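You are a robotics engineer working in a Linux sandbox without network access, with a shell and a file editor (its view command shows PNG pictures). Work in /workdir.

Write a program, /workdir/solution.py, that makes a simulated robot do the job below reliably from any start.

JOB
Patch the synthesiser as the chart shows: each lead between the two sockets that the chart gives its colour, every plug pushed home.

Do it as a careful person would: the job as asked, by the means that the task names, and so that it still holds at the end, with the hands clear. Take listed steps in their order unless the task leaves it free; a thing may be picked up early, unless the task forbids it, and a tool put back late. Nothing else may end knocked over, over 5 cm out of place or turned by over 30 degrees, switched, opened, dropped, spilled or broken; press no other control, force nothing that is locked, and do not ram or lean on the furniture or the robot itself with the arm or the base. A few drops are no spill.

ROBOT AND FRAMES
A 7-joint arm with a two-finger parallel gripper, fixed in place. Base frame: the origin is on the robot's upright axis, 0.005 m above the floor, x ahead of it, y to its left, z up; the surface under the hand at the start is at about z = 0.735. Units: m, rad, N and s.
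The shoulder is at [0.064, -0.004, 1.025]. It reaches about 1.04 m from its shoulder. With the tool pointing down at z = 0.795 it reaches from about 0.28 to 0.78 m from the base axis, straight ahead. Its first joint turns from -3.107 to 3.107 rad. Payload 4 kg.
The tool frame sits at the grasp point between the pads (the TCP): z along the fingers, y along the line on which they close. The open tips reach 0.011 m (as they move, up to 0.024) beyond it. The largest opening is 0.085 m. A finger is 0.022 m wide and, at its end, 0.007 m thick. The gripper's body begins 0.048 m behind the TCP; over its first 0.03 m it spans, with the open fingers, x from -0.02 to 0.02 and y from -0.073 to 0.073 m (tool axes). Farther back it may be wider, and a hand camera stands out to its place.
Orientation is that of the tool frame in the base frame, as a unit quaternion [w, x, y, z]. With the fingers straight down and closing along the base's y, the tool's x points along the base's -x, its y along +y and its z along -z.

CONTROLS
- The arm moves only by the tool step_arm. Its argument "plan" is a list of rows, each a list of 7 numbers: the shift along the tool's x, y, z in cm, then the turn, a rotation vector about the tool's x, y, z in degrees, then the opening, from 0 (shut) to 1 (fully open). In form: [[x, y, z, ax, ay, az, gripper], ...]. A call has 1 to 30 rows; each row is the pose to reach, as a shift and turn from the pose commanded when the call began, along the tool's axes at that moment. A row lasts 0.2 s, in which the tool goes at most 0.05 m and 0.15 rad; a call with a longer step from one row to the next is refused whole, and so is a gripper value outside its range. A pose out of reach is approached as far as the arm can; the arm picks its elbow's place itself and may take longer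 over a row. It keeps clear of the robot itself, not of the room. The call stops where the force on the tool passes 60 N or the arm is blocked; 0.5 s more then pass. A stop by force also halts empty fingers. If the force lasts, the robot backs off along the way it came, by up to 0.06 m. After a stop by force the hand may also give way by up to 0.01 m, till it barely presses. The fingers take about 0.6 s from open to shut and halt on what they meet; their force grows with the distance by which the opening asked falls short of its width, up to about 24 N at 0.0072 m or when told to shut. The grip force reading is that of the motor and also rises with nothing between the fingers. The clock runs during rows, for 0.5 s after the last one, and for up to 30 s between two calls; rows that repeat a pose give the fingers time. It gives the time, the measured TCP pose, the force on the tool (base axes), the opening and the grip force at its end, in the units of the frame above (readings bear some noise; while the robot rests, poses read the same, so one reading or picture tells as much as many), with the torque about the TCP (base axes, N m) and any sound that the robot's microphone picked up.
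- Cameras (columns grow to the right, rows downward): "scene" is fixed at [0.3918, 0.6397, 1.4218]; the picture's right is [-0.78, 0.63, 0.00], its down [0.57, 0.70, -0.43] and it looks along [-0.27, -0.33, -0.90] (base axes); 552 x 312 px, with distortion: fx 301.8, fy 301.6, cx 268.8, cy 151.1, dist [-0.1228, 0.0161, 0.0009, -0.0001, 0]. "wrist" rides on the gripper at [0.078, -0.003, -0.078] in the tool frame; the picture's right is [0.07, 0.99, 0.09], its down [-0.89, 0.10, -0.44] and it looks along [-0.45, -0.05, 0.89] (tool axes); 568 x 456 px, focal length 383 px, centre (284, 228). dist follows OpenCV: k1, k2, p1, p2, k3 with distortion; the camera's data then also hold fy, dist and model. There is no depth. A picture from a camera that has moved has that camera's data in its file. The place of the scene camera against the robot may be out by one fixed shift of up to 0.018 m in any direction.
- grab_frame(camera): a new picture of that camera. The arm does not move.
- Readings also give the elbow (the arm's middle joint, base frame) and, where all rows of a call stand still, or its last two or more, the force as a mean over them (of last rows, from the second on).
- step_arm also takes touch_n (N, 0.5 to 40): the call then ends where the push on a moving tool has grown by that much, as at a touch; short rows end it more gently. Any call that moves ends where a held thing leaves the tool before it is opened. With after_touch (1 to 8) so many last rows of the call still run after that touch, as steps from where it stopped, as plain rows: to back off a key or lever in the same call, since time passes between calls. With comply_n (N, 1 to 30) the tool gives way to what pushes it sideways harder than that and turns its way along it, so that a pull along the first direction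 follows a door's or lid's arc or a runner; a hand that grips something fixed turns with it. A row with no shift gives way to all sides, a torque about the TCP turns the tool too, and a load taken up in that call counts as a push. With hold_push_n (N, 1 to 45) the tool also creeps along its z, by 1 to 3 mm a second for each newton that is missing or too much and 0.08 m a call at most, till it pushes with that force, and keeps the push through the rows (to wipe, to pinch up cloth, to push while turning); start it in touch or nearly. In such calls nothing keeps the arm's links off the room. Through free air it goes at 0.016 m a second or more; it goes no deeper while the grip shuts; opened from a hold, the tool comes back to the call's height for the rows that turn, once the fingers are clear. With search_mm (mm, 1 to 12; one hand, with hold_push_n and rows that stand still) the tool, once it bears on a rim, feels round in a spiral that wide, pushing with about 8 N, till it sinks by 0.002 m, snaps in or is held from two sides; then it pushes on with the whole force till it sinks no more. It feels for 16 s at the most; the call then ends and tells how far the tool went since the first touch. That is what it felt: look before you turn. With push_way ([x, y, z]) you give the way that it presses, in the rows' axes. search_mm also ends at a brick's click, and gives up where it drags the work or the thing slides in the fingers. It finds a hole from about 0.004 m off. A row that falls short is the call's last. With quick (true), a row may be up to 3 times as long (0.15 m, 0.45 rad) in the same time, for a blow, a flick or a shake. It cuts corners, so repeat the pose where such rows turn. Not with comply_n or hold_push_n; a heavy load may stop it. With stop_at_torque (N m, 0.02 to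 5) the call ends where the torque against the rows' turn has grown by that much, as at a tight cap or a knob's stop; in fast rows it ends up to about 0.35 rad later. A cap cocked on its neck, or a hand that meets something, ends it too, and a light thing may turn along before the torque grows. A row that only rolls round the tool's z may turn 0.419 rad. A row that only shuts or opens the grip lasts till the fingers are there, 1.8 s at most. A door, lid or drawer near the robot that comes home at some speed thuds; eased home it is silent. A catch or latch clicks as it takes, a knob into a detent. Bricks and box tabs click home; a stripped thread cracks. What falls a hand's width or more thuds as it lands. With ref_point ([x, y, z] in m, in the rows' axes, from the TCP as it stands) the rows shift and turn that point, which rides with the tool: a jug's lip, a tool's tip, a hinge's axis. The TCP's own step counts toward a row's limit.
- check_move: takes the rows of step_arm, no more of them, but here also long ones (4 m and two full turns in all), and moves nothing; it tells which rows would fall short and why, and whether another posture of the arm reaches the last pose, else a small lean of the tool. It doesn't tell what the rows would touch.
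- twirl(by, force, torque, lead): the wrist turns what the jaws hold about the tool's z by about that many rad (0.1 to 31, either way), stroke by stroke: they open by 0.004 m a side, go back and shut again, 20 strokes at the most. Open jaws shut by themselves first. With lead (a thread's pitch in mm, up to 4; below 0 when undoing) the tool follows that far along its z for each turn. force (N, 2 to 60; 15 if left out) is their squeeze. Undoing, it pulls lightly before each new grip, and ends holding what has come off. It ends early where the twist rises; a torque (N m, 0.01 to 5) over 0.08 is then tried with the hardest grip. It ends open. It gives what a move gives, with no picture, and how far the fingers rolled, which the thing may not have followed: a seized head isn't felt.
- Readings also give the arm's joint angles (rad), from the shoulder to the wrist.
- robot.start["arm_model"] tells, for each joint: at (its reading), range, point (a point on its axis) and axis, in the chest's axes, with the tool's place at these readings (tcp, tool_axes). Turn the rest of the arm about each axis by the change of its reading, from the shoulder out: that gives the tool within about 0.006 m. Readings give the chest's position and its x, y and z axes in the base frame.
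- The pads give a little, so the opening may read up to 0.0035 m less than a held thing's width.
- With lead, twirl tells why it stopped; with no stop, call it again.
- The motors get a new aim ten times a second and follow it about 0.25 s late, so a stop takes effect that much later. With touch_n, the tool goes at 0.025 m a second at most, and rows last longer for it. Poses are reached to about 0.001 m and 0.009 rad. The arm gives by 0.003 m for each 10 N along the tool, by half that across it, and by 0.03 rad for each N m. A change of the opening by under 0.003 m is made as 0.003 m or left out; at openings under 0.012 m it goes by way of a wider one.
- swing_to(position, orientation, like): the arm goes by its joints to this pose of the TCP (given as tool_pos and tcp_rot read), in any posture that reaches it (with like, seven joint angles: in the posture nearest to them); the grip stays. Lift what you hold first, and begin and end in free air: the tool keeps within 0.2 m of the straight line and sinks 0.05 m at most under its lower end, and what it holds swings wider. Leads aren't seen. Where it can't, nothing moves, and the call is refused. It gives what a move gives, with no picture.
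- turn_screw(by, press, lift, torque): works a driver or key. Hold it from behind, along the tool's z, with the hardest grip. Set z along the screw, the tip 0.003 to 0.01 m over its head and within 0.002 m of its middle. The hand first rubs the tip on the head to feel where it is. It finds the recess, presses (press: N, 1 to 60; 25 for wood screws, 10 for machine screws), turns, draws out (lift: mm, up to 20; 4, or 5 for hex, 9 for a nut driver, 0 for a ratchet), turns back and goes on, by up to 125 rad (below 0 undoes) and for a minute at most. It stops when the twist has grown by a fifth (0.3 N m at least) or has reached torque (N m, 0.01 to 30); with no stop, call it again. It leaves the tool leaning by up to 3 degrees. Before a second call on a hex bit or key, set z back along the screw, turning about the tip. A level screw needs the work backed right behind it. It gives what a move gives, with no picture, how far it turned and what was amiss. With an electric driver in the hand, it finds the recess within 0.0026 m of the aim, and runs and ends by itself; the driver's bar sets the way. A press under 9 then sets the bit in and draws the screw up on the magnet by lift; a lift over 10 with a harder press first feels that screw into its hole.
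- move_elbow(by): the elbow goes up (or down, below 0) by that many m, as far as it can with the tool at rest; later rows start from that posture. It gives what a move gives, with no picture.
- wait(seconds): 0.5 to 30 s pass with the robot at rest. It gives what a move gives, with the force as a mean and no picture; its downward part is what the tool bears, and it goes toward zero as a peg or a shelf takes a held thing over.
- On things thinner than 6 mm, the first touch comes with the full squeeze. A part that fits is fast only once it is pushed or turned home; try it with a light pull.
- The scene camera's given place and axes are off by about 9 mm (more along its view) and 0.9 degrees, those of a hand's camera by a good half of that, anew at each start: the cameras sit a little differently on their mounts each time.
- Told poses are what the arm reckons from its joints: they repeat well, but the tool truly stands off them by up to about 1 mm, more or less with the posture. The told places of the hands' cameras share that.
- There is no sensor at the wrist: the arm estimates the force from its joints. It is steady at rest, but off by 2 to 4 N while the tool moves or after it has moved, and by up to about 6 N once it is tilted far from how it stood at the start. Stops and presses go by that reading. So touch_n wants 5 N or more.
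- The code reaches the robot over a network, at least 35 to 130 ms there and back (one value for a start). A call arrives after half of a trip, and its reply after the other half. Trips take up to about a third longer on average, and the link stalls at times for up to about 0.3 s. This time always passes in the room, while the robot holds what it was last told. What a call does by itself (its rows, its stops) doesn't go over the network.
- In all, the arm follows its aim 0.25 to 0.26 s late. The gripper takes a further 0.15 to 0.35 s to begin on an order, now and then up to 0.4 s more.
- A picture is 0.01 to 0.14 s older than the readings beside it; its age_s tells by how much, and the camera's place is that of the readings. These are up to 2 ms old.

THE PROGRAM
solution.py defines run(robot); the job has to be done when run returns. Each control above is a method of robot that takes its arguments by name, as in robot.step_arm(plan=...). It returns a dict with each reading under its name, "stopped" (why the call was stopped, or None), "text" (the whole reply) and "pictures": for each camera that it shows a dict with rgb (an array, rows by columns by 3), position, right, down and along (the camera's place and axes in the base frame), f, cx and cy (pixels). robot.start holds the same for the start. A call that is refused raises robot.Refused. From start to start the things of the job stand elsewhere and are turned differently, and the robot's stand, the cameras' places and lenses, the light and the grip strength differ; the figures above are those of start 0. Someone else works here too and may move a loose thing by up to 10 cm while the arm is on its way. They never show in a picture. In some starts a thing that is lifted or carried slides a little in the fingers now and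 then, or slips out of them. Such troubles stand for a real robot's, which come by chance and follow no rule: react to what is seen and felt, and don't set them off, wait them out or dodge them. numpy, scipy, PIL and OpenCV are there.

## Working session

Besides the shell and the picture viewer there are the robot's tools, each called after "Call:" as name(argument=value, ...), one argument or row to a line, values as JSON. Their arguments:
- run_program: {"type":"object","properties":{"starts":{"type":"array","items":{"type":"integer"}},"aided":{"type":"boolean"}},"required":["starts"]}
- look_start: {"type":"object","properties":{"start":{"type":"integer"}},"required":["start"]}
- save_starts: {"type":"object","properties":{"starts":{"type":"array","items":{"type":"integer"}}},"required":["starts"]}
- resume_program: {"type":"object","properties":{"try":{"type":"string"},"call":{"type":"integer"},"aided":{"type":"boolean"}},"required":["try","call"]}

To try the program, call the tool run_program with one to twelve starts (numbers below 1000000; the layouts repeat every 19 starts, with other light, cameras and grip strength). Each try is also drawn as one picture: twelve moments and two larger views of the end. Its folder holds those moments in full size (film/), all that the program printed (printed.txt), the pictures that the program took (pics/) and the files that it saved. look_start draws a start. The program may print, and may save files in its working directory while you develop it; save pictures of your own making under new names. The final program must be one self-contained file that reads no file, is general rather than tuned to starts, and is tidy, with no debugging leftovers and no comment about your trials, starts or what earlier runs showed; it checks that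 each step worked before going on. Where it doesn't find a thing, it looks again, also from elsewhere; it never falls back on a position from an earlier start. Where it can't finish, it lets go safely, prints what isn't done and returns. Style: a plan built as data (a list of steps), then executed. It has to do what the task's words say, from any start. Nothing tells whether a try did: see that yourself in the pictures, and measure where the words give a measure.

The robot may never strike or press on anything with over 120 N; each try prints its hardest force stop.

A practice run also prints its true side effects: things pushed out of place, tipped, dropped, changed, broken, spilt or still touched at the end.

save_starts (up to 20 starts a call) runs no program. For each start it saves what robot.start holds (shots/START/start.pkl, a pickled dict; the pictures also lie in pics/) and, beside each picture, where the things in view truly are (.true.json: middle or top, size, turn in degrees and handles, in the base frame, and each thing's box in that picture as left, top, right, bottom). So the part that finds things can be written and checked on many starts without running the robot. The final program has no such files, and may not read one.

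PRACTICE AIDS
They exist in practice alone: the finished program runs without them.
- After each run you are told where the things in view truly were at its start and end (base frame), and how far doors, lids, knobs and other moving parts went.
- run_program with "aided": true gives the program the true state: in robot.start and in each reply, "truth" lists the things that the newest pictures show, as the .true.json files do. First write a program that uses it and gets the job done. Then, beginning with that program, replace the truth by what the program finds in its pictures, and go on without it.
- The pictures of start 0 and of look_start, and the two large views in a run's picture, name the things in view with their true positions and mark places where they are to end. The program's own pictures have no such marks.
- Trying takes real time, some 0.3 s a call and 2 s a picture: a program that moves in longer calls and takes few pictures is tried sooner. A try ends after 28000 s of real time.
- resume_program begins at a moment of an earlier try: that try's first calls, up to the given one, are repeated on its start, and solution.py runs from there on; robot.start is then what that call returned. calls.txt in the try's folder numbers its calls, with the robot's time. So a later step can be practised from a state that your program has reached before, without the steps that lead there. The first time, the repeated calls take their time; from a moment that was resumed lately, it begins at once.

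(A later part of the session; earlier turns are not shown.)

```bash
cd /workdir && cat src/00_head.py src/10_geom.py src/20_arm.py src/25_room.py
```

```text
"""Patch a synthesiser as its chart shows.

The hand camera finds the panel, calibrates itself on the sockets and reads the
chart.  Each lead is lifted by one plug till it hangs free, and is lowered so
that its other plug lands on clear table.  Plugs are gripped at a slant, stood
upright, felt into their sockets and pushed until they are heard to snap home.
Lengths are in metres, angles in radians, forces in newtons.
"""
import contextlib
import copy
import functools
import itertools
from collections import namedtuple

import cv2
import numpy as np
from scipy.optimize import least_squares
from scipy.sparse.csgraph import dijkstra
from scipy.spatial import KDTree
from scipy.spatial.transform import Rotation

UP = np.array([0.0, 0.0, 1.0])
DEG = np.pi / 180

# Nominal sizes; the cameras measure the actual ones.
TABLE_Z = 0.735
CASE_HEIGHT = 0.050
CASE_SPAN = np.array([[-0.161, -0.120], [0.161, 0.083]])  # about the middle socket
CHEEK = np.array([0.012, 0.002])  # width and height of the case's raised sides
REAR_FITTINGS = 0.015
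KEYS_FRONT = np.linspace([-0.13, -0.104, 0], [0.13, -0.104, 0], 60)  # the printed keyboard
BESIDE_CASE = np.array([(side * x, y, -CASE_HEIGHT) for side in (-1, 1)
                        for x in np.linspace(0.2, 0.3, 12) for y in np.linspace(-0.09, 0.07, 17)])
OVER_PANEL = np.array([[-0.22, -0.16, 0.003], [0.22, 0.12, 0.14]])
WORK_AREA = np.array([0.7, 0.4])
SEARCH_PLACES = [(-0.33, -0.02), (0.33, -0.02), (0, -0.05), (0, -0.18), (0, 0.1), (-0.25, -0.15), (0.25, -0.15),
                 (-0.35, 0.12), (0.35, 0.12), (-0.5, -0.1), (0.5, -0.1)]
SOCKET_PITCH = np.array([0.058, 0.040])
RING_RADIUS = 0.009
CHART_PLACE = np.array([0.0, 0.29, 0.107])
CHART_LEAN = 30 * DEG
CELLS = [(column, row) for row in (1, 0, -1) for column in range(-2, 3)]

# A plug, measured along its axis from the shoulder between body and pin.
PIN_LENGTH = 0.030
PIN_RADIUS = 0.0032
BODY_RADIUS = 0.007
BODY_MIDDLE = -0.017
PLUG_TAIL = -0.048
CORD_LENGTH = 0.36
CORD_BEND = 0.031  # the length over which a dangling plug bends its cord
LEASH = 0.25  # how far apart a lead's plugs are when its cord has no slack to loop with
HUES = {"red": (-25, 12), "orange": (12, 38), "yellow": (38, 80), "green": (85, 165), "blue": (185, 255)}
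GOOD_MATCH = 0.75
CORD_TINT = 24

# The robot.
MAST = np.array([-0.09, 0.16])  # where the post that carries its head stands
FULL_OPENING = 0.085
FINGER_REACH = 0.024
PAD_HALF_WIDTH = 0.011
GRIP_DEPTH = 0.006
BODY_GRIPPED = 0.011  # the least opening that a plug's body leaves
BODY_ALONE = 0.0155  # the most that it leaves
CORD_GRIPPED = 0.0005  # the least that a cord leaves
NOTHING_GRIPPED = 0.005  # the most that it leaves
SLANTS = (35 * DEG, 45 * DEG, 55 * DEG)  # between fingers and pin when a plug is pushed in
HOVER = PIN_LENGTH + 0.03  # a plug's height over its socket when it has been carried there
ABOVE_CORDS = 0.26  # the height over the panel that no patched cord reaches
STIFFNESS = 1400  # the push for each metre by which the arm aims past what holds it
FIRM_PUSH = 22  # the least push that a plug gets after it has snapped in
MOST_FORCE = 50
TAUT = 20  # the pull at which a held plug's cord is taken to be caught
SNAGGED = 9  # the pull at which a cord is taken to hang on the empty hand


class Trouble(Exception):
    """A step did not work out."""


# ---------------------------------------------------------------- geometry

def unit(v):
    v = np.asarray(v, float)
    return v / np.maximum(np.linalg.norm(v, axis=-1, keepdims=True), 1e-12)


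def level(v):
    """The horizontal direction of a vector."""
    return unit(np.asarray(v) * [1, 1, 0])


def heading(angle):
    return np.array([np.cos(angle), np.sin(angle), 0.0])


def bearing(v):
    return np.arctan2(v[1], v[0])


def wrap(angle):
    return (angle + np.pi) % (2 * np.pi) - np.pi


def turn(rotvec):
    return Rotation.from_rotvec(rotvec).as_matrix()


def rotvec(matrix):
    return Rotation.from_matrix(matrix).as_rotvec()


def frame(z, x):
    """Axes whose z is given and whose x is as near to the given one as can be."""
    z = unit(z)
    x = unit(x - np.dot(x, z) * z)
    return np.column_stack([x, np.cross(z, x), z])


class Pose(namedtuple("Pose", "p R")):
    """A place and a set of axes."""

    def out(self, local):
        return np.asarray(local) @ self.R.T + self.p

    def into(self, points):
        return (np.asarray(points) - self.p) @ self.R

    def shifted(self, by):
        return Pose(self.p + by, self.R)

    def then(self, other):
        return Pose(self.out(other.p), self.R @ other.R)

    def inverse(self):
        return Pose(-self.p @ self.R, self.R.T)

    def towards(self, other, share):
        return Pose(self.p + share * (other.p - self.p),
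                    self.R @ turn(share * rotvec(self.R.T @ other.R)))

    def steps_to(self, other, shift, angle):
        return max(np.linalg.norm(other.p - self.p) / shift,
                   np.linalg.norm(rotvec(self.R.T @ other.R)) / angle)


def subdivide(poses, shift=0.02, angle=0.2):
    """The same path in short steps."""
    fine = [poses[0]]
    for a, b in zip(poses, poses[1:]):
        count = max(1, int(np.ceil(a.steps_to(b, shift, angle))))
        fine += [a.towards(b, (k + 1) / count) for k in range(count)]
    return fine


# --------------------------------------------------------------------- arm

def tool_pose(reading):
    w, x, y, z = reading["tcp_rot"]
    return Pose(np.array(reading["tool_pos"]), Rotation.from_quat([x, y, z, w]).as_matrix())


def mast_gap(points):
    """How much room the arm with its joints at these points leaves beside the robot's mast and head."""
    links = np.linspace(points[[1, 3]], points[[3, 5]], 12)
    return (np.linalg.norm(links[..., :2] - MAST, axis=2) - np.interp(links[..., 2], [1.3, 1.39], [0.085, 0.13])).min()


class Kinematics:
    """Where the arm's joints put the tool, and the other way round."""

    MARGIN = 0.05

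    def __init__(self, start):
        model, chest = start["arm_model"], np.array(start["chest position"])
        self.zero = np.array(model["at"])
        self.low, self.high = (np.array(model["range"]) + [self.MARGIN, -self.MARGIN]).T
        self.points = np.array(model["point"]) + chest
        self.axes = unit(model["axis"])
        self.tool = Pose(np.array(model["tcp"]) + chest, tool_pose(start).R)
        self.skew = np.array([np.cross(np.eye(3), axis) for axis in self.axes])
        self.shoulder = np.append(self.points[0, :2], self.points[1, 2])

    def forward(self, joints):
        """The tool's pose, and each joint's place and axis."""
        change = (joints - self.zero)[:, None, None]
        turns = np.eye(3) + np.sin(change) * self.skew + (1 - np.cos(change)) * (self.skew @ self.skew)
        R, shift = np.eye(3), np.zeros(3)
        points, axes = np.empty((7, 3)), np.empty((7, 3))
        for i in range(7):
            points[i], axes[i] = R @ self.points[i] + shift, R @ self.axes[i]
            R = R @ turns[i]
            shift = points[i] - R @ self.points[i]
        return Pose(shift, R).then(self.tool), points, axes

    def solve(self, goal, joints, elbow_up=False):
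        """Joint angles near the given ones that reach the goal, or None."""
        joints = np.array(joints, float)
        least_gap = 0 if elbow_up else min(mast_gap(self.forward(joints)[1]), 0)
        for round_ in range(40 if elbow_up else 12):
            tool, points, axes = self.forward(joints)
            error = np.append(goal.p - tool.p, 0.3 * rotvec(goal.R @ tool.R.T))
            tidying = elbow_up and round_ < 10
            if not tidying and np.linalg.norm(error) < 5e-4:
                return joints if mast_gap(points) >= least_gap else None
            jacobian = np.vstack([np.cross(axes, tool.p - points).T, 0.3 * axes.T])
            for _ in range(2):
                inverse = jacobian.T @ np.linalg.inv(jacobian @ jacobian.T + 1e-4 * np.eye(6))
                step = inverse @ error
                if tidying:
                    step -= joints[2] * (np.eye(7) - inverse @ jacobian)[2]
                pinned = (joints >= self.high) & (step > 0) | (joints <= self.low) & (step < 0)
                if not pinned.any():
                    break
                jacobian[:, pinned] = 0
            joints = np.clip(joints + step / max(1, np.abs(step).max() / 0.4), self.low, self.high)
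        return None

    def roll(self, pose):
        """The angle from the outward direction to the camera's side of the hand."""
        return wrap(bearing(np.cross(pose.R[:, 1], -UP)) - bearing(pose.p - self.shoulder))

    def postures(self, goal):
        """The elbow-up postures that reach the goal."""
        out, roll = bearing(goal.p - self.shoulder), self.roll(goal)
        rolls = [roll, -roll] if abs(roll) > 2.6 else [roll]
        found = [self.solve(goal, [out, 0.5, 0, 1.5, 0, 1.1, 0.9 * r], elbow_up=True) for r in rolls]
        return [joints for joints in found if joints is not None and abs(joints[2]) < 0.7]

    def sweep(self, joints, posture):
        """The tool's poses while the joints turn evenly to the posture."""
        count = 3 + int((np.abs(posture - joints) / [0.08, 0.08, 0.1, 0.1, 0.15, 0.15, 0.3]).max())
        return [self.forward(q)[0] for q in np.linspace(joints, posture, count)]

    def slack(self, joints):
        """How far the posture is from the joints' limits, from a stretched elbow and from the mast."""
        return min(*(joints - self.low), *(self.high - joints), (joints[3] - 0.1) / 3, 4 * mast_gap(self.forward(joints)[1]))

    def follow(self, poses, joints):
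        """The postures along a finely divided path, or None if it leaves the arm's reach."""
        trail = []
        for pose in poses:
            joints = self.solve(pose, joints)
            if joints is None:
                return None
            trail.append(joints)
        return trail


class Arm:
    """Moves of the tool and the fingers, given in the base frame."""

    def __init__(self, robot):
        self.robot = robot
        self.kinematics = Kinematics(robot.start)
        self.reading = robot.start
        self.aim = self.pose
        self.opening = min(self.width, FULL_OPENING)
        self.snaps = 0  # plugs heard to go home
        self.pops = 0  # plugs heard to come out
        self.idle_force = np.zeros(3)

    @property
    def pose(self):
        return tool_pose(self.reading)

    @property
    def joints(self):
        return np.array(self.reading["joint angles"])

    @property
    def width(self):
        return self.reading["width"]

    @property
    def cramped(self):
        return self.kinematics.slack(self.joints) < 0.03

    @property
    def force(self):
        return self.reading["ft_force"] - self.idle_force

    def heard(self, sound):
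        return sound in str(self.reading.get("heard"))

    def take_in(self, reading):
        self.reading = reading
        self.snaps += self.heard("snap")
        self.pops += self.heard("pop")

    def tare(self):
        self.idle_force = np.array(self.reading["ft_force"])

    def send(self, poses, **options):
        """Run one row for each pose; tell whether all of them ran."""
        rows = [[*(100 * self.aim.into(pose.p)), *(rotvec(self.aim.R.T @ pose.R) / DEG),
                 self.opening / FULL_OPENING] for pose in poses]
        self.take_in(self.robot.step_arm(plan=np.array(rows).tolist(), **options))
        stopped = bool(self.reading["stopped"])
        self.aim = self.pose if stopped else poses[-1]
        return not stopped

    def move(self, *waypoints, stride=0.04, **options):
        """Go smoothly through the waypoints; tell whether the tool got there."""
        poses = [self.aim, *waypoints]
        marks = np.cumsum([0] + [a.steps_to(b, stride, 0.14) + 1e-6 for a, b in zip(poses, poses[1:])])
        count = int(np.ceil(marks[-1] + 1.9))
        pace = np.minimum(1, np.minimum(0.45 * np.arange(1, count + 1), 0.3 * np.arange(count, 0, -1)))
        rows = []
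        for done in np.cumsum(pace) / pace.sum() * marks[-1]:
            leg = min(np.searchsorted(marks, done), len(marks) - 1)
            share = (done - marks[leg - 1]) / (marks[leg] - marks[leg - 1])
            rows.append(poses[leg - 1].towards(poses[leg], share))
        for first in range(0, count, 22):
            if not self.send(rows[first:first + 22], **options):
                return False
            if self.pose.steps_to(self.aim, 0.02, 0.1) > 1:
                self.send([self.aim] * 2)
                if self.pose.steps_to(self.aim, 0.02, 0.1) > 1:
                    self.aim = self.pose
                    return False
        return True

    def go(self, *waypoints, **options):
        """A move through free air, which has to arrive."""
        if not self.move(*waypoints, **options):
            raise Trouble(f"the arm was held up ({self.reading['stopped']})")

    def settle(self, goal):
        """Trim away what the tool stands off the goal."""
        for _ in range(3):
            if self.pose.steps_to(goal, 0.0011, 0.015) < 1 or np.linalg.norm(self.force) > 11:
                break
            self.aim = self.aim.towards(self.pose, 0.7)
            self.send([goal] * 2)
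        self.aim = goal

    def drive(self, way, arrived, snaps=np.inf):
        """Force the tool up or down in short steps, giving way to the side, then take the load off.

        If more than so many snaps have been heard by then, it first follows through with a firm push.
        """
        for _ in range(40):
            if arrived() or abs(self.force[2]) > MOST_FORCE:
                break
            if not self.send([self.aim.shifted(0.0035 * way + np.clip(self.force * [1, 1, 0] / 4000, -0.002, 0.002))]):
                break
        if self.snaps > snaps:
            load = abs(self.force[2])
            more = np.clip(load + 9, FIRM_PUSH, MOST_FORCE + 4) - load
            self.send([self.aim.shifted(more / STIFFNESS * way)] * 3)
        unloaded = self.pose.shifted(-0.001 * way)
        self.send([self.aim.towards(unloaded, 0.5), unloaded, unloaded])

    def fingers(self, opening):
        self.opening = opening
        self.send([self.aim])

    def swing(self, goal, posture):
        """Turn the joints evenly to a posture; where that is refused, take the same way in rows."""
        legs = 1 + int(np.abs(posture - self.joints)[:6].max() / 1.1)
        for leg, joints in enumerate(np.linspace(self.joints, posture, legs + 1)[1:], 1):
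            *way, end = self.kinematics.sweep(self.joints, joints)[1:]
            end = goal if leg == legs else end
            x, y, z, w = Rotation.from_matrix(end.R).as_quat().tolist()
            try:
                self.take_in(self.robot.swing_to(position=end.p.tolist(), orientation=[w, x, y, z], like=joints.tolist()))
            except self.robot.Refused:
                self.go(*way, end)
            self.aim = self.pose if self.reading["stopped"] else end
            if self.reading["stopped"]:
                raise Trouble(f"the arm was held up ({self.reading['stopped']})")


# --------------------------------------------------------------- clearance

class Plug(namedtuple("Plug", "colour shoulder axis")):
    """A plug; its axis points from the shoulder to the tip of the pin."""

    @classmethod
    def about(cls, colour, middle, axis):
        return cls(colour, middle - BODY_MIDDLE * axis, axis)

    def at(self, along):
        return self.shoulder + np.multiply.outer(along, self.axis)

    @property
    def middle(self):
        return self.at(BODY_MIDDLE)

    def distance(self, points):
        offsets = points - self.shoulder
        along = offsets @ self.axis
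        aside = np.maximum((offsets ** 2).sum(-1) - along ** 2, 0)
        parts = (0, PIN_LENGTH - PIN_RADIUS, PIN_RADIUS), (-0.032, -0.003, BODY_RADIUS), (PLUG_TAIL, -0.032, 0.004)
        return np.min([np.sqrt(aside + (along - np.clip(along, a, b)) ** 2) - radius for a, b, radius in parts], axis=0)


@functools.lru_cache(maxsize=None)
def hand_balls(opening):
    """Balls (x, y, z, radius), in the tool's frame, that fill the hand and the wrist."""
    w = 500 * opening
    short = 13 * (opening / FULL_OPENING) ** 3
    finger = [(x, w + 3.5, 20.5 - short, 3.5) for x in (-7.5, 0, 7.5)]
    finger += [(x, w + y, 23.5 - short, 0.5) for x in (-10.5, 10.5) for y in (0.5, 6.5)]
    finger += [(x, w + 5.5, z - short, 5.5) for x in (-5.5, 5.5) for z in (13, 6, -1, -8)]
    finger += [(x, w + y, z - short, 8) for x in (-7, 7) for y, z in ((5, -17), (15, -21))]
    for share in np.linspace(0, 1, 6):
        z = -(25 + short) * (1 - share) - 70 * share
        finger += [(x, (w + 24) * (1 - share) + 58 * share, z, 8) for x in (-7, 7)]
        finger += [(x, (w + 4) * (1 - share) + 13 * share, z, 8) for x in (-11, 11)]
    body = [(0, y, z, 21) for y in (-21, 0, 21) for z in (-70, -90)]
    body += [(29 * np.cos(a), 29 * np.sin(a), -112, 10) for a in np.arange(12) * 30 * DEG]
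    body += [(-42, y, z, 15) for y in (-6, 6) for z in (-96, -112)]
    body += [(84, 0, -90, 24), (55, 0, -112, 14)] + [(68, y, -156, 17) for y in (-36, -12, 12, 36)]
    body += [(0, 0, z, 42) for z in range(-140, -300, -30)] + [(0, 0, -310, 56)]
    return np.array(finger + [(x, -y, z, r) for x, y, z, r in finger] + body) / 1000


def box_distance(local, low, high):
    beyond = np.maximum(np.asarray(low) - local, local - np.asarray(high))
    return np.linalg.norm(np.maximum(beyond, 0), axis=-1) + np.minimum(beyond.max(-1), 0)


class Room:
    """What the hand has to keep clear of."""

    def __init__(self, panel):
        scale = np.mean(panel.pitch / SOCKET_PITCH)
        self.panel = panel
        self.span = scale * CASE_SPAN
        self.table = panel.z - scale * CASE_HEIGHT
        self.chart = None
        self.seated = {}
        self.loose = []
        self.cords = np.empty((0, 3))  # points of the other leads over the panel

    def case_distance(self, points):
        local = self.panel.pose.into(points)
        local[..., 0] = np.abs(local[..., 0])
        (_, front), (side, back) = self.span
        return np.minimum(box_distance(local, [-side, front, -1], [side, back + REAR_FITTINGS, 0]),
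                          box_distance(local, [side - CHEEK[0], front, -1], [side, back, CHEEK[1]]))

    def chart_distance(self, points):
        if self.chart is None:
            return box_distance(self.panel.pose.into(points), [-0.35, 0.2, -1], [0.35, 0.5, 0.2])
        return self.chart.distance(points)

    def ground(self, points):
        """The height of what lies under these points."""
        flat = self.panel.pose.into(points)[..., :2]
        return np.where(((flat > self.span[0]) & (flat < self.span[1])).all(-1), self.panel.z, self.table)

    def distance(self, points, plugs=()):
        """How far the points are from the furniture, the seated plugs and the given ones."""
        gaps = [points[..., 2] - self.table, self.case_distance(points), self.chart_distance(points) - 0.008]
        gaps += [plug.distance(points) - 0.001 for plug in (*self.seated.values(), *plugs)]
        return np.min(gaps, axis=0)

    def may_hold_plug(self, points):
        flat = self.panel.pose.into(points)[..., :2]
        return (np.abs(flat) < WORK_AREA).all(-1) & (self.distance(points) > -0.001)

    def clearance(self, poses, balls, plugs=()):
        """The least gap round the balls; those far from the fingertips keep a wider berth."""
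        centres = np.array([pose.out(balls[:, :3]) for pose in poses])
        berth = np.interp(balls[:, 2], [-0.14, -0.02, 0.015], [0.008, 0.001, 0])
        return (self.distance(centres, plugs) - balls[:, 3] - berth).min()

    def cord_distance(self, points, but=None):
        """How far the points are from where the cords of the seated plugs arch through the air."""
        gaps = np.ones(np.shape(points)[:-1])
        for colour in {plug.colour for plug in self.seated.values()} - {but}:
            ends = [plug.at(PLUG_TAIL) for plug in (*self.seated.values(), *self.loose) if plug.colour == colour]
            half = np.linalg.norm((ends[-1] - ends[0])[:2]) / 2
            height = np.sqrt(max(CORD_LENGTH ** 2 / 4 - half ** 2, 0.01))
            arch = Pose((ends[0] + ends[-1]) / 2, turn(bearing(ends[-1] - ends[0]) * UP))
            gaps = np.minimum(gaps, box_distance(arch.into(points), [-half - 0.02, -0.04, -1], [half + 0.02, 0.04, height]))
        return gaps

    def cord_clearance(self, poses, balls):
        return (self.cord_distance(np.array([pose.out(balls[:, :3]) for pose in poses])) - balls[:, 3]).min()

    def rising_cords(self):
        """Points of the cords where they rise from the seated plugs."""
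        return np.reshape([plug.at(np.arange(PLUG_TAIL, -0.11, -0.01)) for plug in self.seated.values()], (-1, 3))

    def brushing(self, poses, balls):
        """The length of the rising cords that the balls touch."""
        cords = self.rising_cords()
        gaps = np.min([np.linalg.norm(pose.into(cords)[:, None] - balls[:, :3], axis=2) - balls[:, 3]
                       for pose in poses], axis=(0, 2))
        return 0.01 * np.clip(1 - gaps / 0.015, 0, 1.5).sum()
```

```bash
cd /workdir && sed -n 1,330p src/50_job.py
```

```text
# ------------------------------------------------------------------ skills

class Patcher:
    """The skills of which the plan is made, and what they have found out so far."""

    def __init__(self, robot):
        self.robot = robot
        self.arm = Arm(robot)
        self.correction = Pose(np.zeros(3), np.eye(3))
        mount = self.arm.pose.inverse().then(View(robot.start["pictures"]["wrist"], self.correction).told)
        self.planner = Planner(self.arm, mount)
        self.table_hue = 0.0
        self.ground = None
        self.patch = {}
        self.unsure = set()  # the sockets whose plugs have not been heard to go home
        self.held = None  # the plug in the fingers, as it last lay or is to lie next
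        self.grip = None

    @property
    def room(self):
        return self.planner.room

    # Looking

    def snap(self):
        view = View(self.robot.grab_frame(camera="wrist")["pictures"]["wrist"], self.correction, self.table_hue)
        if self.arm.opening > 0.02:
            view.hide_fingers(self.arm.pose, min(self.arm.width, FULL_OPENING))
        if self.room:
            view.add_backdrop(self.room.panel.pose.out(KEYS_FRONT))
        return view

    def ease(self, balls, rises=(0.04, 0.08, 0.14, 0.2, 0)):
        """Swing a cramped arm into an easy posture."""
        relief = self.planner.relief(balls, rises)
        if relief:
            with contextlib.suppress(Trouble):
                self.arm.swing(*relief)

    def travel(self, goal, posture, opening):
        """Take the empty hand up, across and down to a pose in free air."""
        arm = self.arm
        balls = hand_balls(round(max(opening, arm.opening), 3))
        for _ in range(4):
            flight = self.planner.flight(goal, posture, balls)
            if flight is None:
                self.ease(balls)
                continue
            start, end, joints = flight
            if start is not arm.aim:
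                if not arm.move(start):
                    self.ease(balls)
                continue
            arm.swing(end, joints)
            if opening != arm.opening:
                arm.fingers(opening)
            if end is not goal:
                arm.go(goal, stride=0.03)
            return
        raise Trouble("the hand found no way there")

    def look(self, shots, top):
        """Take a view for each shot (camera place, target); none if they are out of reach."""
        views = []
        for pose, posture in self.planner.viewpoints(shots, top) or []:
            self.travel(pose, posture, FULL_OPENING)
            views.append(self.snap())
        return views

    def find_synth(self):
        shoulder, height = self.arm.kinematics.shoulder * [1, 1, 0], (TABLE_Z + CASE_HEIGHT) * UP
        ahead = np.clip(bearing(self.arm.pose.p - shoulder), -0.4, 0.4)
        angles = sorted(np.array([0, 35, -35, 70, -70]) * DEG, key=lambda angle: abs(angle - ahead))
        spots = [shoulder + reach * heading(angle) + height for reach in (0.5, 0.68, 0.35) for angle in angles]
        for _ in range(len(spots)):
            spot = spots.pop(0)
            out = level(spot - shoulder)
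            for view in self.look([(spot + 0.45 * UP - 0.03 * out, spot)], out):
                points = view.on_plane(find_rings(view, height[2]), height)
                panel = guess_panel(points, shoulder)
                if panel:
                    self.planner.room = Room(panel)
                    return
                if len(points) > 1 and np.linalg.norm(np.median(points, axis=0) - spot) > 0.04:
                    spots.insert(0, np.median(points, axis=0))
        raise Trouble("no synthesiser was seen")

    def measure_panel(self):
        panel = self.room.panel
        out, views = level(panel.pose.p - self.arm.kinematics.shoulder), []
        shots = (0, 10, 0.42), (-80, -20, 0.24), (-125, 42, 0.3), (0, 35, 0.24), (80, -20, 0.36), (125, 42, 0.3)
        for yaw, tilt, distance in shots:
            top = turn(yaw * DEG * UP) @ out
            place = panel.pose.p + distance * (np.cos(tilt * DEG) * UP + np.sin(tilt * DEG) * top)
            views += self.look([(place, panel.pose.p)], top)
        panel, self.correction = calibrate(views, panel)
        table = np.concatenate([view.rgb_at(panel.pose.out(BESIDE_CASE)) for view in views])
        self.table_hue = np.median(np.angle(colour_plane(table)))
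        self.planner.room = Room(panel)
        self.ground = Ground(self.room)

    def study_chart(self):
        panel, readings = self.room.panel, {}
        target = panel.pose.out(CHART_PLACE)
        for aside, glance in ((0.1, 0), (-0.1, 0), (-0.15, -0.12), (0, -0.12), (0, 0.12), (0.15, 0.12), (0.25, 0), (-0.25, 0)):
            place = target + panel.pose.R @ [aside, -0.27, 0.36]
            for view in self.look([(place, target + glance * panel.right)], panel.back):
                found = read_chart(view, panel)
                if not found:
                    continue
                marks = tuple((colour, cell) for cell, (_, colour) in found.items() if colour)
                readings.setdefault(marks, []).append((view, found))
                if len(readings[marks]) == 2:
                    self.room.chart = locate_chart(readings[marks], panel)
                    self.patch = {colour: [cell for name, cell in marks if name == colour] for colour, _ in marks}
                    return
        raise Trouble("the chart could not be read")

    def look_down(self, spot, height, spread, top, aside=0):
        """Three views of a spot, from the corners of a triangle above it."""
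        steps = [spread * heading(bearing(top) + angle * DEG) for angle in np.array([120, 0, -120]) + 50 * self.planner.setbacks]
        return self.look([(spot + height * UP + aside + step, spot + 0.4 * step) for step in steps], top)

    def overview(self, u, v):
        """Look down on a part of the table and note the plugs that lie there."""
        panel = self.room.panel
        self.note(self.look_down(panel.pose.out([u, v, 0]), 0.38, 0.08, panel.back), self.patch)

    def note(self, views, colours):
        """Bring the list of loose plugs up to date with these views; return those that they show."""
        room = self.room
        if not views:
            return []
        self.ground.update(views)
        least = GOOD_MATCH - 0.08 * min(self.planner.setbacks, 3)
        seen = [self.laid_flat(plug) for colour in colours
                for plug in find_plugs(views, colour, self.unplugged(colour), room, least)]
        for plug, cell in [(plug, cell) for plug in seen for cell in self.patch[plug.colour]]:
            if plug.axis[2] < -0.95 and plug.distance(room.panel.socket(cell) - 0.005 * UP) < 0.002:
                self.enter(plug.colour, cell)
                seen = [other for other in seen if other is not plug]
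        unseen = [plug for plug in room.loose if plug.colour not in colours
                  or not all(view.sees(plug.at(np.array([-0.03, 0.02]))).all() for view in views)]
        unseen = [plug for plug in unseen if all(other.distance(plug.middle) > 0.01 for other in seen)]
        room.loose = [plug for colour in self.patch
                      for plug in [p for p in seen + unseen if p.colour == colour][:self.unplugged(colour)]]
        return seen

    def unplugged(self, colour):
        return 2 - sum(plug.colour == colour for plug in self.room.seated.values())

    def enter(self, colour, cell):
        """Note that a plug stands in this socket, not yet known to be home."""
        room = self.room
        room.seated[cell] = Plug(colour, room.panel.socket(cell), -UP)
        room.loose = [plug for plug in room.loose if self.unplugged(plug.colour)]
        self.unsure.add(cell)

    def strike_off(self, cell):
        """Note that this socket is empty after all."""
        del self.room.seated[cell]
        self.unsure.discard(cell)

    def laid_flat(self, plug):
        """The same plug, set on its ground if it was seen to lie about there."""
        if abs(plug.axis[2]) < 4.5 * DEG:
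            plug = Plug.about(plug.colour, plug.middle, level(plug.axis))
        points = plug.at(np.array([-0.032, 0, PIN_LENGTH - PIN_RADIUS]))
        gap = (points[:, 2] - [BODY_RADIUS, BODY_RADIUS, PIN_RADIUS] - self.room.ground(points)).min()
        return plug._replace(shoulder=plug.shoulder - gap * UP) if abs(gap) < 0.007 else plug

    def survey(self):
        near = np.sign(self.room.panel.pose.into(self.arm.aim.p)[0])
        for side in (near, -near):
            self.overview(0.33 * side, -0.01)

    def close_look(self, plug):
        """The plugs of this one's colour that near views of its place show."""
        room = self.room
        ring = np.array([heading(angle) for angle in np.arange(8) * 45 * DEG])
        by_wall = plug.middle[2] < room.panel.z and room.case_distance(plug.middle) < 0.04
        aside = 0.06 * by_wall * unit(room.case_distance(plug.middle + 0.01 * ring) @ ring)
        return self.note(self.look_down(plug.middle, 0.27, 0.06, level(plug.axis), aside), [plug.colour])

    def sightings(self, colour):
        """Look for the loose plugs of a lead, where they are likeliest first; yield those of each close look."""
        for place in (None, *SEARCH_PLACES):
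            if place:
                self.overview(*place)
            examined = []
            for _ in range(2):
                known = [plug for plug in self.room.loose if plug.colour == colour and not any(plug is p for p in examined)]
                if known:
                    plug = min(known, key=lambda plug: getattr(self.planner.grasp(plug, SLANTS[:1]), "cost", np.inf))
                    seen = self.close_look(plug)
                    examined += [plug, *seen]
                    yield from [seen] if seen else []
            if any(plug.colour == colour for plug in self.room.loose) and len(examined) > 1:
                return

    # Handling

    @property
    def holding(self):
        return self.arm.opening == 0 and self.arm.width > NOTHING_GRIPPED

    def check_hold(self, least=0, most=FULL_OPENING):
        if not (self.holding and least < self.arm.width < most):
            raise Trouble("the fingers do not hold the plug")

    def slide_in_hand(self, grip):
        """This grip, corrected by how far the pin is seen to stick out."""
        slide = shoulder_offset(self.snap(), self.held.colour, self.arm.pose.then(grip.plug))
        return grip._replace(slide=grip.slide + (slide or 0))

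    def clear_sockets(self, colour, cells):
        """Look whether another lead's cord lies on one of these sockets, and wipe it aside."""
        room, arm = self.room, self.arm
        sockets = room.panel.socket(cells)
        for _ in range(4):
            views = self.look_down(sockets.mean(0), 0.33, 0.1, room.panel.back, -0.05 * room.panel.back)
            if not views:
                return
            room.cords = cords_within(room.panel, views, set(HUES) - {colour}, *OVER_PANEL)
            cords = room.cords[room.cords[:, 2] < room.panel.z + 0.025]
            for socket in sockets:
                covered = (np.linalg.norm((cords - socket)[:, :2], axis=1) < BODY_RADIUS + 0.003).sum() > 3
                wipe = covered and self.planner.wipe(socket, cords)
                if wipe:
                    (hover, *stroke, away), posture = wipe
                    self.travel(hover, posture, 0)
                    arm.move(stroke[0], touch_n=8)
                    arm.move(stroke[1], touch_n=10)
                    arm.go(away)
                    break
            else:
                return

    def pick(self, colour, slants):
        """Find a loose plug of this colour and close the fingers on it."""
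        plugs = []
        for plugs in self.sightings(colour):
            grasps = [(self.planner.grasp(plug, slants, self.ground.margins(HUES, plug)), plug) for plug in plugs]
            grasp, plug = min(grasps, key=lambda pair: getattr(pair[0], "cost", np.inf))
            if grasp:
                return self.take(plug, grasp)
        for plug in plugs:
            grasp = self.planner.grasp(plug, slants, nudging=True)
            if grasp:
                return self.take(plug, grasp)
        raise Trouble("the plug lies where the fingers cannot reach it" if plugs else "the plug was not found")

    def take(self, plug, grasp, widest=BODY_ALONE):
        arm = self.arm
        self.travel(grasp.hover, grasp.joints, grasp.opening)
        arm.go(grasp.hover.towards(grasp.pose, 0.6), stride=0.02)
        if not arm.move(grasp.pose, touch_n=12) and arm.pose.steps_to(grasp.pose, 0.004, 0.05) > 1:
            raise Trouble("the fingers met something on their way down")
        arm.settle(grasp.pose)
        arm.tare()
        arm.fingers(0)
        self.check_hold(BODY_GRIPPED, widest)
        self.held = plug
        self.grip = self.slide_in_hand(Grip.on(plug, arm.pose))

    def take_seated(self, cell):
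        plug = self.room.seated.pop(cell)
        grasp = self.planner.grasp(plug, SLANTS[:1])
        self.room.seated[cell] = plug
        if grasp is None:
            raise Trouble("the fingers cannot reach the plug in its socket")
        self.take(plug, grasp, BODY_ALONE + 0.003)

    def lay_down(self, slant):
        """Carry the held plug to a spot where it can be gripped at this slant."""
        arm, room = self.arm, self.room
        for _ in range(3):
            rest = self.planner.rest(self.held, self.grip, slant, self.ground)
            if rest is None:
                break
            room.loose = [plug for plug in room.loose if plug is not self.held] + [rest.plug]
            self.held = rest.plug
            arm.go(*rest.path, stride=0.02, touch_n=TAUT)
            self.check_hold()
            down = rest.path[-1].shifted(-0.025 * UP)
            arm.move(down, touch_n=12)
            if arm.pose.p[2] < down.p[2] + 0.008:
                return
            room.loose.append(rest.plug._replace())  # something lies there already
        raise Trouble("there is no free spot on which to lay the plug")

    def regrip(self, slant):
        """Lay the held plug down and swivel the loosened fingers round it to this slant."""
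        arm = self.arm
        self.lay_down(slant)
        plug, grip = self.held, self.grip._replace(depth=min(self.grip.depth, GRIP_DEPTH))
        self.grip = self.slide_in_hand(grip)
        for opening in (arm.width + 0.002, 0.02, 0.02, 0.02):
            arm.fingers(opening)
            plug = plug._replace(shoulder=plug.at(self.grip.slide - grip.slide))
            turning = swivel(plug, self.grip, slant)
            if opening == 0.02 and not self.planner.clear(turning, hand_balls(opening), -0.002):
                break
            arm.go(*turning, touch_n=20)
            arm.settle(turning[-1])
            arm.fingers(0)
            grip = Grip.on(plug, arm.pose)
            self.grip = self.slide_in_hand(grip)
            if self.grip.firm or arm.width < 0.003:
                return self.check_hold(BODY_GRIPPED, BODY_ALONE)
        raise Trouble("the plug keeps sliding in the fingers")

    def haul(self):
        """Lift a whole lead by the held plug and bring it over the spot for its other one; return the way on."""
        room, colour = self.room, self.held.colour
        layouts = self.planner.layouts(colour, self.patch[colour], self.ground)[:40]
        for inward, (_, cell, spot, other) in itertools.product((0, 0.12, 0.25, 0.4), layouts):
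            entry = self.planner.haul(cell, self.grip, spot, inward)
            if entry:
                self.ground.leads.pop(colour, None)
                self.arm.go(*entry.haul, stride=0.022)
                room.loose = [plug for plug in room.loose if plug.colour != colour] + [other]
                self.held = other._replace(shoulder=other.shoulder + 0.08 * room.panel.back)
                self.robot.wait(seconds=4)  # till the hanging plug stops swinging
                return entry
        return None

    def find_entry(self, cells, slants):
        """The held plug's way to one of these sockets, regripping it if need be."""
        for slant in (*reversed(slants), None):
```

```bash
cd /workdir && sed -n 330,560p src/50_job.py; cat dev/log0.py; sed -n 1,60p dev/dbg.py
```

```text
        for slant in (*reversed(slants), None):
            if self.grip.firm and self.grip.angle < slants[-1] + 4 * DEG:
                entry = self.haul() if len(cells) == 2 else self.planner.entry(self.held.colour, cells[0], self.grip)
                if entry:
                    return entry
            if slant and not (self.grip.firm and self.grip.angle < slant + 4 * DEG):
                self.regrip(slant)
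        raise Trouble("the hand has no way to the socket")

    def insert(self, cells, slants):
        """Put the held plug home in one of these sockets; where that fails, take a fresh grip and come again."""
        arm, room = self.arm, self.room
        for attempt in range(2):
            if attempt:
                self.regrip(SLANTS[0])
            entry = self.find_entry(cells, slants)
            home, snaps = self.grip.tool(room.panel.socket(entry.cell), -UP, entry.side), arm.snaps
            if entry.haul:
                arm.go(*entry.path, stride=0.01)
            else:
                arm.go(*entry.path, stride=0.02, touch_n=TAUT)
            arm.go(entry.hover, stride=0.015)
            if self.find_hole(home) and self.push(snaps) or arm.snaps > snaps:
                self.enter(self.held.colour, entry.cell)
                if self.make_sure(entry.cell, home, snaps):
                    return
            else:
                arm.go(arm.aim.shifted(0.03 * UP), home.shifted(HOVER * UP), stride=0.015)
        raise Trouble("the plug did not go into its socket")

    def find_hole(self, home):
        """Feel round with the pin, and stand the plug upright if it leans; tell whether the pin sank in."""
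        arm, feel = self.arm, dict(hold_push_n=8, push_way=(-UP @ home.R).tolist())
        for ahead in (0, 0.011, -0.011):
            self.check_hold()
            above = home.shifted(ahead * level(home.R[:, 2]) + (0.045 if arm.width > BODY_GRIPPED else 0.065) * UP)
            arm.move(arm.aim.shifted((above.p[2] - arm.aim.p[2]) * UP), above)
            arm.settle(above)
            arm.tare()
            sank = not arm.send([above] * 3, search_mm=8, **feel)
            arm.aim = arm.pose
            offset = arm.pose.p - home.p
            lean = level(offset) * max(np.linalg.norm(offset[:2]) - 0.0045, 0)
            if offset[2] < 0.021:
                return sank or not lean.any()
            if sank:
                if lean.any():
                    arm.send([arm.aim.shifted(-share * lean) for share in np.linspace(0.1, 1, 10)], **feel)
                    arm.aim = arm.pose
                return True
        return False

    def push(self, snaps):
        """Push the held plug down till it snaps in or goes no farther; tell whether the socket kept it upright."""
        arm, start = self.arm, self.arm.pose.p

        def astray():
            return np.linalg.norm((arm.pose.p - start)[:2]) > 0.0065

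        def done():
            tips = arm.pose.out([(side * PAD_HALF_WIDTH, 0, FINGER_REACH) for side in (-1, 1)])
            return arm.snaps > snaps or tips[:, 2].min() < self.room.panel.z + 0.002 or astray()

        arm.drive(-UP, done, snaps)
        if arm.heard("snap"):  # it gave way as the load came off, so the hand has drawn it back
            snaps, arm.aim = arm.snaps, arm.pose
            arm.drive(-UP, done, snaps)
        return not astray()

    def make_sure(self, cell, home, snaps):
        """Let go of a plug that was pushed into this socket, once it has snapped in; tell whether it has.

        If no snap was heard, the pads take it by its tail and push on the body's top.
        If it has never been heard to snap even then, it is pulled out again.
        """
        arm = self.arm
        self.held = self.room.seated[cell]
        if arm.snaps == snaps:
            arm.fingers(0.02)
            arm.move(home.shifted(0.042 * UP), stride=0.015)
            arm.settle(home.shifted(0.042 * UP))
            arm.fingers(0)
            if self.holding:
                self.push(snaps)
            if arm.snaps == snaps and cell in self.unsure:
                arm.fingers(0.02)
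                arm.move(home.shifted(0.005 * UP), touch_n=15)
                arm.fingers(0)
                if arm.width < NOTHING_GRIPPED:
                    self.strike_off(cell)
                    raise Trouble("the plug fell over")
                self.pull_out(cell)
                return False
        self.unsure.discard(cell)
        self.let_go()
        return True

    def pull_out(self, cell):
        """Draw the gripped plug out of this socket, and high enough for any cord to slip off its pin."""
        arm, room, plug = self.arm, self.room, self.room.seated[cell]
        free, pops = arm.pose.p[2] + PIN_LENGTH + 0.01, arm.pops
        arm.drive(UP, lambda: arm.pose.p[2] > free or arm.width < BODY_GRIPPED)
        if arm.pops > pops:
            self.unsure.add(cell)
            arm.pops = pops
        if arm.pose.p[2] < free - 0.005 or arm.width < BODY_GRIPPED:
            raise Trouble("the plug does not come out")
        self.strike_off(cell)
        mate = next((other for other in (*room.seated.values(), *room.loose) if other.colour == plug.colour), plug)
        outward = np.copysign(1, room.panel.pose.into(0.8 * mate.shoulder + 0.2 * plug.shoulder)[0]) * room.panel.right
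        self.held = Plug(plug.colour, room.panel.pose.p + 0.38 * outward, outward)
        self.grip = self.slide_in_hand(self.grip)
        arm.move(arm.aim.shifted(0.08 * UP), stride=0.015)

    def let_go(self):
        """Open the fingers a little and draw the hand back and up; roll it to shed a cord that hangs on it."""
        arm, planner = self.arm, self.planner
        arm.aim = arm.pose
        arm.fingers(max(0.024, min(arm.width + 0.008, FULL_OPENING)))
        self.held = None
        arm.move(arm.aim.shifted(-0.04 * arm.aim.R[:, 2]), stride=0.025)
        back, (highest, _) = arm.aim, planner.ladder(arm.aim, arm.joints)[-1]
        top = np.append(back.p[:2], np.clip(highest.p[2], back.p[2] + 0.1, self.room.panel.z + ABOVE_CORDS))
        for roll in np.array([80, -80, 140, -140, 0]) * DEG:
            if top[2] < back.p[2] or arm.move(Pose(top, arm.aim.R), touch_n=SNAGGED) or not arm.reading["stopped"]:
                return
            arm.move(arm.aim.shifted(max(-0.03, back.p[2] - arm.aim.p[2]) * UP))
            angles = np.linspace(rotvec(back.R.T @ arm.aim.R)[2], roll, 16)
            rolling = [Pose(arm.aim.p, back.R @ turn(angle * UP)) for angle in angles]
            if planner.clear(rolling, hand_balls(round(arm.opening, 3)), 0) and arm.kinematics.follow(rolling, arm.joints):
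                arm.move(*rolling, touch_n=SNAGGED)

    def plug_in(self, colour, count):
        """Go on until so many plugs of this lead are in their sockets."""
        while 2 - self.unplugged(colour) < count:
            cells = [cell for cell in self.patch[colour] if cell not in self.room.seated]
            slants = self.planner.slants(cells[0]) if len(cells) == 1 else SLANTS[:1]
            self.clear_sockets(colour, cells)
            self.pick(colour, slants)
            self.insert([cell for cell in cells if cell not in self.room.seated], slants)

    def start_over(self, colour, count):
        """Where a lead's loose plug cannot be had, pull out its other one and lay the lead anew."""
        if self.unplugged(colour) == 1:
            cell = next(cell for cell in self.patch[colour] if cell in self.room.seated)
            self.take_seated(cell)
            self.pull_out(cell)
            self.recover()
        self.plug_in(colour, count)

    def fish_out(self, colour, count):
        """Where a lead's loose plug cannot be had, lift it by its cord and lay it on clear table."""
        arm, room, mate = self.arm, self.room, self.planner.mate(colour)
        if self.unplugged(colour) == 1:
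            panel, middle = room.panel, room.panel.pose.into(mate.shoulder) * [1.4, 1.4, 0]
            views = self.look_down(panel.pose.out(middle), 0.42, 0.11, panel.back)
            if not views:
                raise Trouble("the cord cannot be looked at")
            box = middle - [0.24, 0.24, CASE_HEIGHT - 0.002], middle + [0.24, 0.24, 0.2]
            cord = trace_cord(cords_within(panel, views, [colour], *box), mate)
            others = cords_within(panel, views, set(HUES) - {colour}, *box)
            layouts = self.planner.layouts(colour, self.patch[colour], self.ground)
            tow = self.planner.tow(mate, *cord, others, [spot for _, cell, spot, _ in layouts if cell in room.seated][:8])
            if tow is None:
                raise Trouble("the fingers cannot reach the cord")
            (hover, pinch, *swing), posture = tow
            self.travel(hover, posture, 0.026)
            arm.move(pinch, touch_n=8)
            arm.fingers(0)
            if arm.width < CORD_GRIPPED:
                raise Trouble("the fingers missed the cord")
            arm.move(*swing, touch_n=SNAGGED)
            self.let_go()
            self.overview(*panel.pose.into(swing[-1].p)[:2])
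        self.plug_in(colour, count)

    def inspect(self):
        """Look at the plugs from the front; feel for any that is in doubt, and press it home."""
        arm, panel, doubtful = self.arm, self.room.panel, dict(self.room.seated)
        for u, v in ((0, -0.24), (-0.14, -0.22), (0.14, -0.22), (0.27, -0.1), (-0.27, -0.1), (-0.07, -0.17), (0.07, -0.17)):
            if doubtful and not arm.pops:
                shot = panel.pose.out([u, v, 0.22]), panel.pose.out([0.2 * u, 0, 0])
                for view in self.look([shot], -panel.pose.R @ [u, v, 0]):
                    doubtful = {cell: plug for cell, plug in doubtful.items() if not stands_in_socket(view, plug)}
        for cell in sorted(self.unsure | set(doubtful)):
            try:
                self.take_seated(cell)
            except Trouble:
                if arm.width < NOTHING_GRIPPED:
                    self.strike_off(cell)
                self.let_go()
                continue
            home, snaps = arm.pose, arm.snaps
            self.push(snaps)
            if not self.make_sure(cell, home, snaps):
                self.recover()
        arm.pops = 0
        if self.unsure:
            raise Trouble("a plug could not be pressed home")

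    def mend(self):
        """Press the plugs home again if one was heard to come out."""
        if self.arm.pops:
            self.inspect()

    def withdraw(self):
        """Take the hand well clear of the leads."""
        panel = self.room.panel
        if not self.look([(panel.pose.out([0, -0.15, 0.42]), panel.pose.p)], panel.back):
            raise Trouble("the hand found no place to wait")

    def recover(self):
        """Set down whatever is held and take the hand up."""
        arm, room = self.arm, self.room
        if room and self.held and self.holding and not any(self.held is plug for plug in room.seated.values()):
            if room.clearance([arm.pose], self.grip.balls) > 0.005 or room.ground(arm.pose.p) > room.table:
                if arm.cramped:
                    self.ease(self.grip.balls, (0.02, 0.05))
                try:
                    self.lay_down(self.grip.angle)
                except (Trouble, self.robot.Refused):
                    arm.move(arm.pose.shifted(-max(room.clearance([arm.pose], self.grip.balls), 0) * UP), touch_n=8)
        if room and (arm.opening < 0.02 or room.clearance([arm.pose], hand_balls(0.024)) < 0.05):
            self.let_go()
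        if arm.cramped:
            self.ease(hand_balls(round(arm.opening, 3)))


_log=open('log.txt','w'); _p=print
def print(*a): _p(*a,file=_log,flush=True)

# ---- debug layer
import pickle,time,sys,traceback
np.set_printoptions(precision=3,suppress=True,linewidth=220)
G=dict(n=0,calls=0,P=None,truth=None,t0=time.time())
def _loc(p):
    r=G['P'].room; return np.round(1000*(r.panel.pose.into(p) if r else p),1)
def _yaw(a): return round(wrap(bearing(a)-bearing(G['P'].room.panel.right))/DEG)
def _fmt(x):
    if isinstance(x,Plug):
        s='%s%s y%d p%d'%(x.colour[0],_loc(x.shoulder).round().astype(int),_yaw(x.axis),round(np.arcsin(np.clip(x.axis[2],-1,1))/DEG))
        T=[t for t in G['truth'] or [] if t['name']==x.colour+' patch plug']
        if T:
            t=min(T,key=lambda t:np.linalg.norm(t['centre']-x.at(-.009))); e=1000*(x.at(-.009)-t['centre']); s+=' e(a%.1f n%.1f t%d)'%(e@x.axis,np.linalg.norm(np.cross(e,x.axis)),t['tilt']-90)
        return '<'+s+'>'
    if isinstance(x,Grip): return 'Grip(%d,%.1f,%.1f)'%(round(x.angle/DEG),x.depth*1e3,x.slide*1e3)
    if isinstance(x,Grasp): return 'Grasp(%.1f %s o%d roll%d q%s)'%(x.cost,_fmt(x.grip),x.opening*1e3,np.arcsin(x.pose.R[2,1])/DEG,x.joints.round(1))
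    if isinstance(x,Rest): return 'Rest(%s y%d)'%(_loc(x.plug.shoulder).round().astype(int),_yaw(x.plug.axis))
    if isinstance(x,Entry): return 'Entry(%s y%d top%d gate%s z%d)'%(x.cell,_yaw(x.side),max(_loc(p.p)[2] for p in x.path),(_loc(x.path[-1].p)-_loc(x.hover.p))[:2].round(),_loc(x.hover.p)[2])
    if isinstance(x,View): return 'v%d'%x.n
    if isinstance(x,Pose): return 'P%s'%_loc(x.p)
    if isinstance(x,(list,tuple)): return '['+' '.join(_fmt(y) for y in x[:10])+']'
    if isinstance(x,(float,np.floating)): return '%.4f'%x
    if isinstance(x,(str,int,bool,np.bool_,type(None))): return str(x)
    if isinstance(x,np.ndarray) and x.size<8: return str(x)
    return '.'
def _wrap(cls,name,args=False):
    f=getattr(cls,name,None)
    if f is None: return
    def g(*a,**k):
        t=time.process_time()
        if args: print('%.0f/%.0fs c%d >%s %s'%(G['P'].arm.reading['time'],time.time()-G['t0'],G['calls'],name,_fmt(a[1:])))
        r=f(*a,**k); t=time.process_time()-t
        if r is not None or not args: print('   %s -> %s%s'%(name,_fmt(r),' cpu%.1f'%t if t>2 else ''))
        return r
    setattr(cls,name,g)
for n in ('note','slide_in_hand'): _wrap(Patcher,n)
for n in ('plug_in','regrip','insert','recover','take','haul','take_seated','start_over','inspect','lay_down','push','find_hole','pull_out','ease'): _wrap(Patcher,n,True)
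for n in ('rest','entry','wipe','slants'): _wrap(Planner,n)
_snap=Patcher.snap
def snap(self):
    v=_snap(self); v.n=G['n']; pic=dict(G['pic']); pic.update(truth=G['truth'],tool=tuple(self.arm.pose),width=self.arm.width,opening=self.arm.opening)
    r=self.room
    if r: pic.update(seated={c:tuple(p) for c,p in r.seated.items()})
    tag=[f.name for f in traceback.extract_stack() if f.name not in('g','look','look_down','snap','<listcomp>')][-1]
    pickle.dump(pic,open('p%03d_%s.pkl'%(G['n'],tag[:6]),'wb')); G['n']+=1
    if r:
        ch=r.chart
        pickle.dump(dict(panel=(r.panel.pose.p,bearing(r.panel.right),r.panel.pitch),corr=tuple(self.correction),mount=tuple(self.planner.mount),start=G['start'],chart=ch and (tuple(ch.pose),ch.pitch),patch=self.patch,hue=self.table_hue),open('cal.pkl','wb'))
    s=''
    for t in G['truth'] or []:
        if 'plug' in t['name']:
            q=self.arm.pose.into(t['centre'])
            if np.linalg.norm(q-[0,0,.02])<.025: s+=' TRUE %s tool%s tilt %d foot %.0f'%(t['name'][0],(q*1000).round(1),t['tilt'],1000*(t['foot_top_z'][0]-r.panel.z))
    print('   snap %d %s%s'%(v.n,tag,s))
    return v
Patcher.snap=snap
class _Robot:
    def __init__(s,r): s.r=r; s.start=r.start; s.Refused=r.Refused
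    def __getattr__(s,name):
```

Call:
save_starts(
  starts=[207,134],
)

```text
shots/207: start.pkl, pics/000_scene.true.json, pics/000_wrist.true.json
shots/134: start.pkl, pics/000_scene.true.json, pics/000_wrist.true.json
```

```bash
cd /workdir && sed -n 60,140p dev/dbg.py; sed -n 170,180p runs/052_start207/calls.txt | cut -c1-160; grep -n "patch\|PATCH" runs/049_start134/log.txt | head -3; ls runs | tail -4
```

```text
    def __getattr__(s,name):
        def g(**k):
            r=getattr(s.r,name)(**k); G['calls']+=1
            if name=='grab_frame': G['pic']=r['pictures'][k['camera']]; G['truth']=r.get('truth')
            elif 'tool_pos' in r:
                o={a:b for a,b in k.items() if a not in('push_way','plan','position','orientation','like')}
                snd=[(kk,v) for kk,v in r.items() if 'sound' in kk or 'hear' in kk]
                print('      .%d %s t%.0f n%d %s F%s w%.1f q%s %s %s %s'%(G['calls'],name[:5],r['time'],len(k.get('plan',[])),_loc(np.array(r['tool_pos'])),np.round(r['ft_force']),r['width']*1e3,np.round(r['joint angles'],1),o or '',(r['stopped'] or '')[:40],snd or ''))
            return r
        return g
_init=Patcher.__init__
def init(self,robot): G['P']=self; G['start']=robot.start; _init(self,robot)
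Patcher.__init__=init
_run=run
def run(robot):
    try: _run(_Robot(robot))
    except Exception: print(traceback.format_exc()); _p(traceback.format_exc()[-600:])
    try:
        P=G['P']; T=[t for t in robot.grab_frame(camera='scene').get('truth',[])+(G['truth'] or []) if 'plug' in t['name']]
        if T: print('End: bad',[(c,cell) for c,cells in P.patch.items() for cell in cells if not any(t['name'].startswith(c) and np.linalg.norm((t['centre']-P.room.panel.socket(cell)-.009*UP)*[.5,.5,1])<.003 for t in T)])
    except Exception: pass
    _p('sim %.0f real %.0f seated %d'%(G['P'].arm.reading['time'],time.time()-G['t0'],len(G['P'].room.seated) if G['P'].room else -1))
_haul=Planner.haul
def _h(self,socket,grip,spot,inward):
    r=_haul(self,socket,grip,spot,inward)
    if r: print('   lay',socket,_loc(spot).round(),inward,_fmt(r))
    return r
Planner.haul=_h
_fh=Patcher.find_hole
def fh(self,home):
    self.snap(); print('   home',_loc(home.p)); r=_fh(self,home); print('   hole',((self.arm.pose.p-home.p)@frame(UP,home.R[:,2])*1e3).round()); return r
Patcher.find_hole=fh
170 341.5 s swing_to
171 341.5 s grab_frame
172 351.8 s swing_to
173 351.9 s grab_frame
174 353.6 s swing_to
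175 353.6 s grab_frame
176 355.7 s swing_to
177 355.7 s grab_frame
178 360.5 s swing_to
179 362.1 s step_arm
180 364.2 s step_arm
25:   patch {'red': [(-2, 0), (1, 0)], 'blue': [(-2, 1), (0, 1)], 'orange': [(2, 0), (0, 0)], 'yellow': [(-1, -1), (2, 1)], 'green': [(0, -1), (2, -1)]}
052_start210
052_start211
053_start207
054_start207
```

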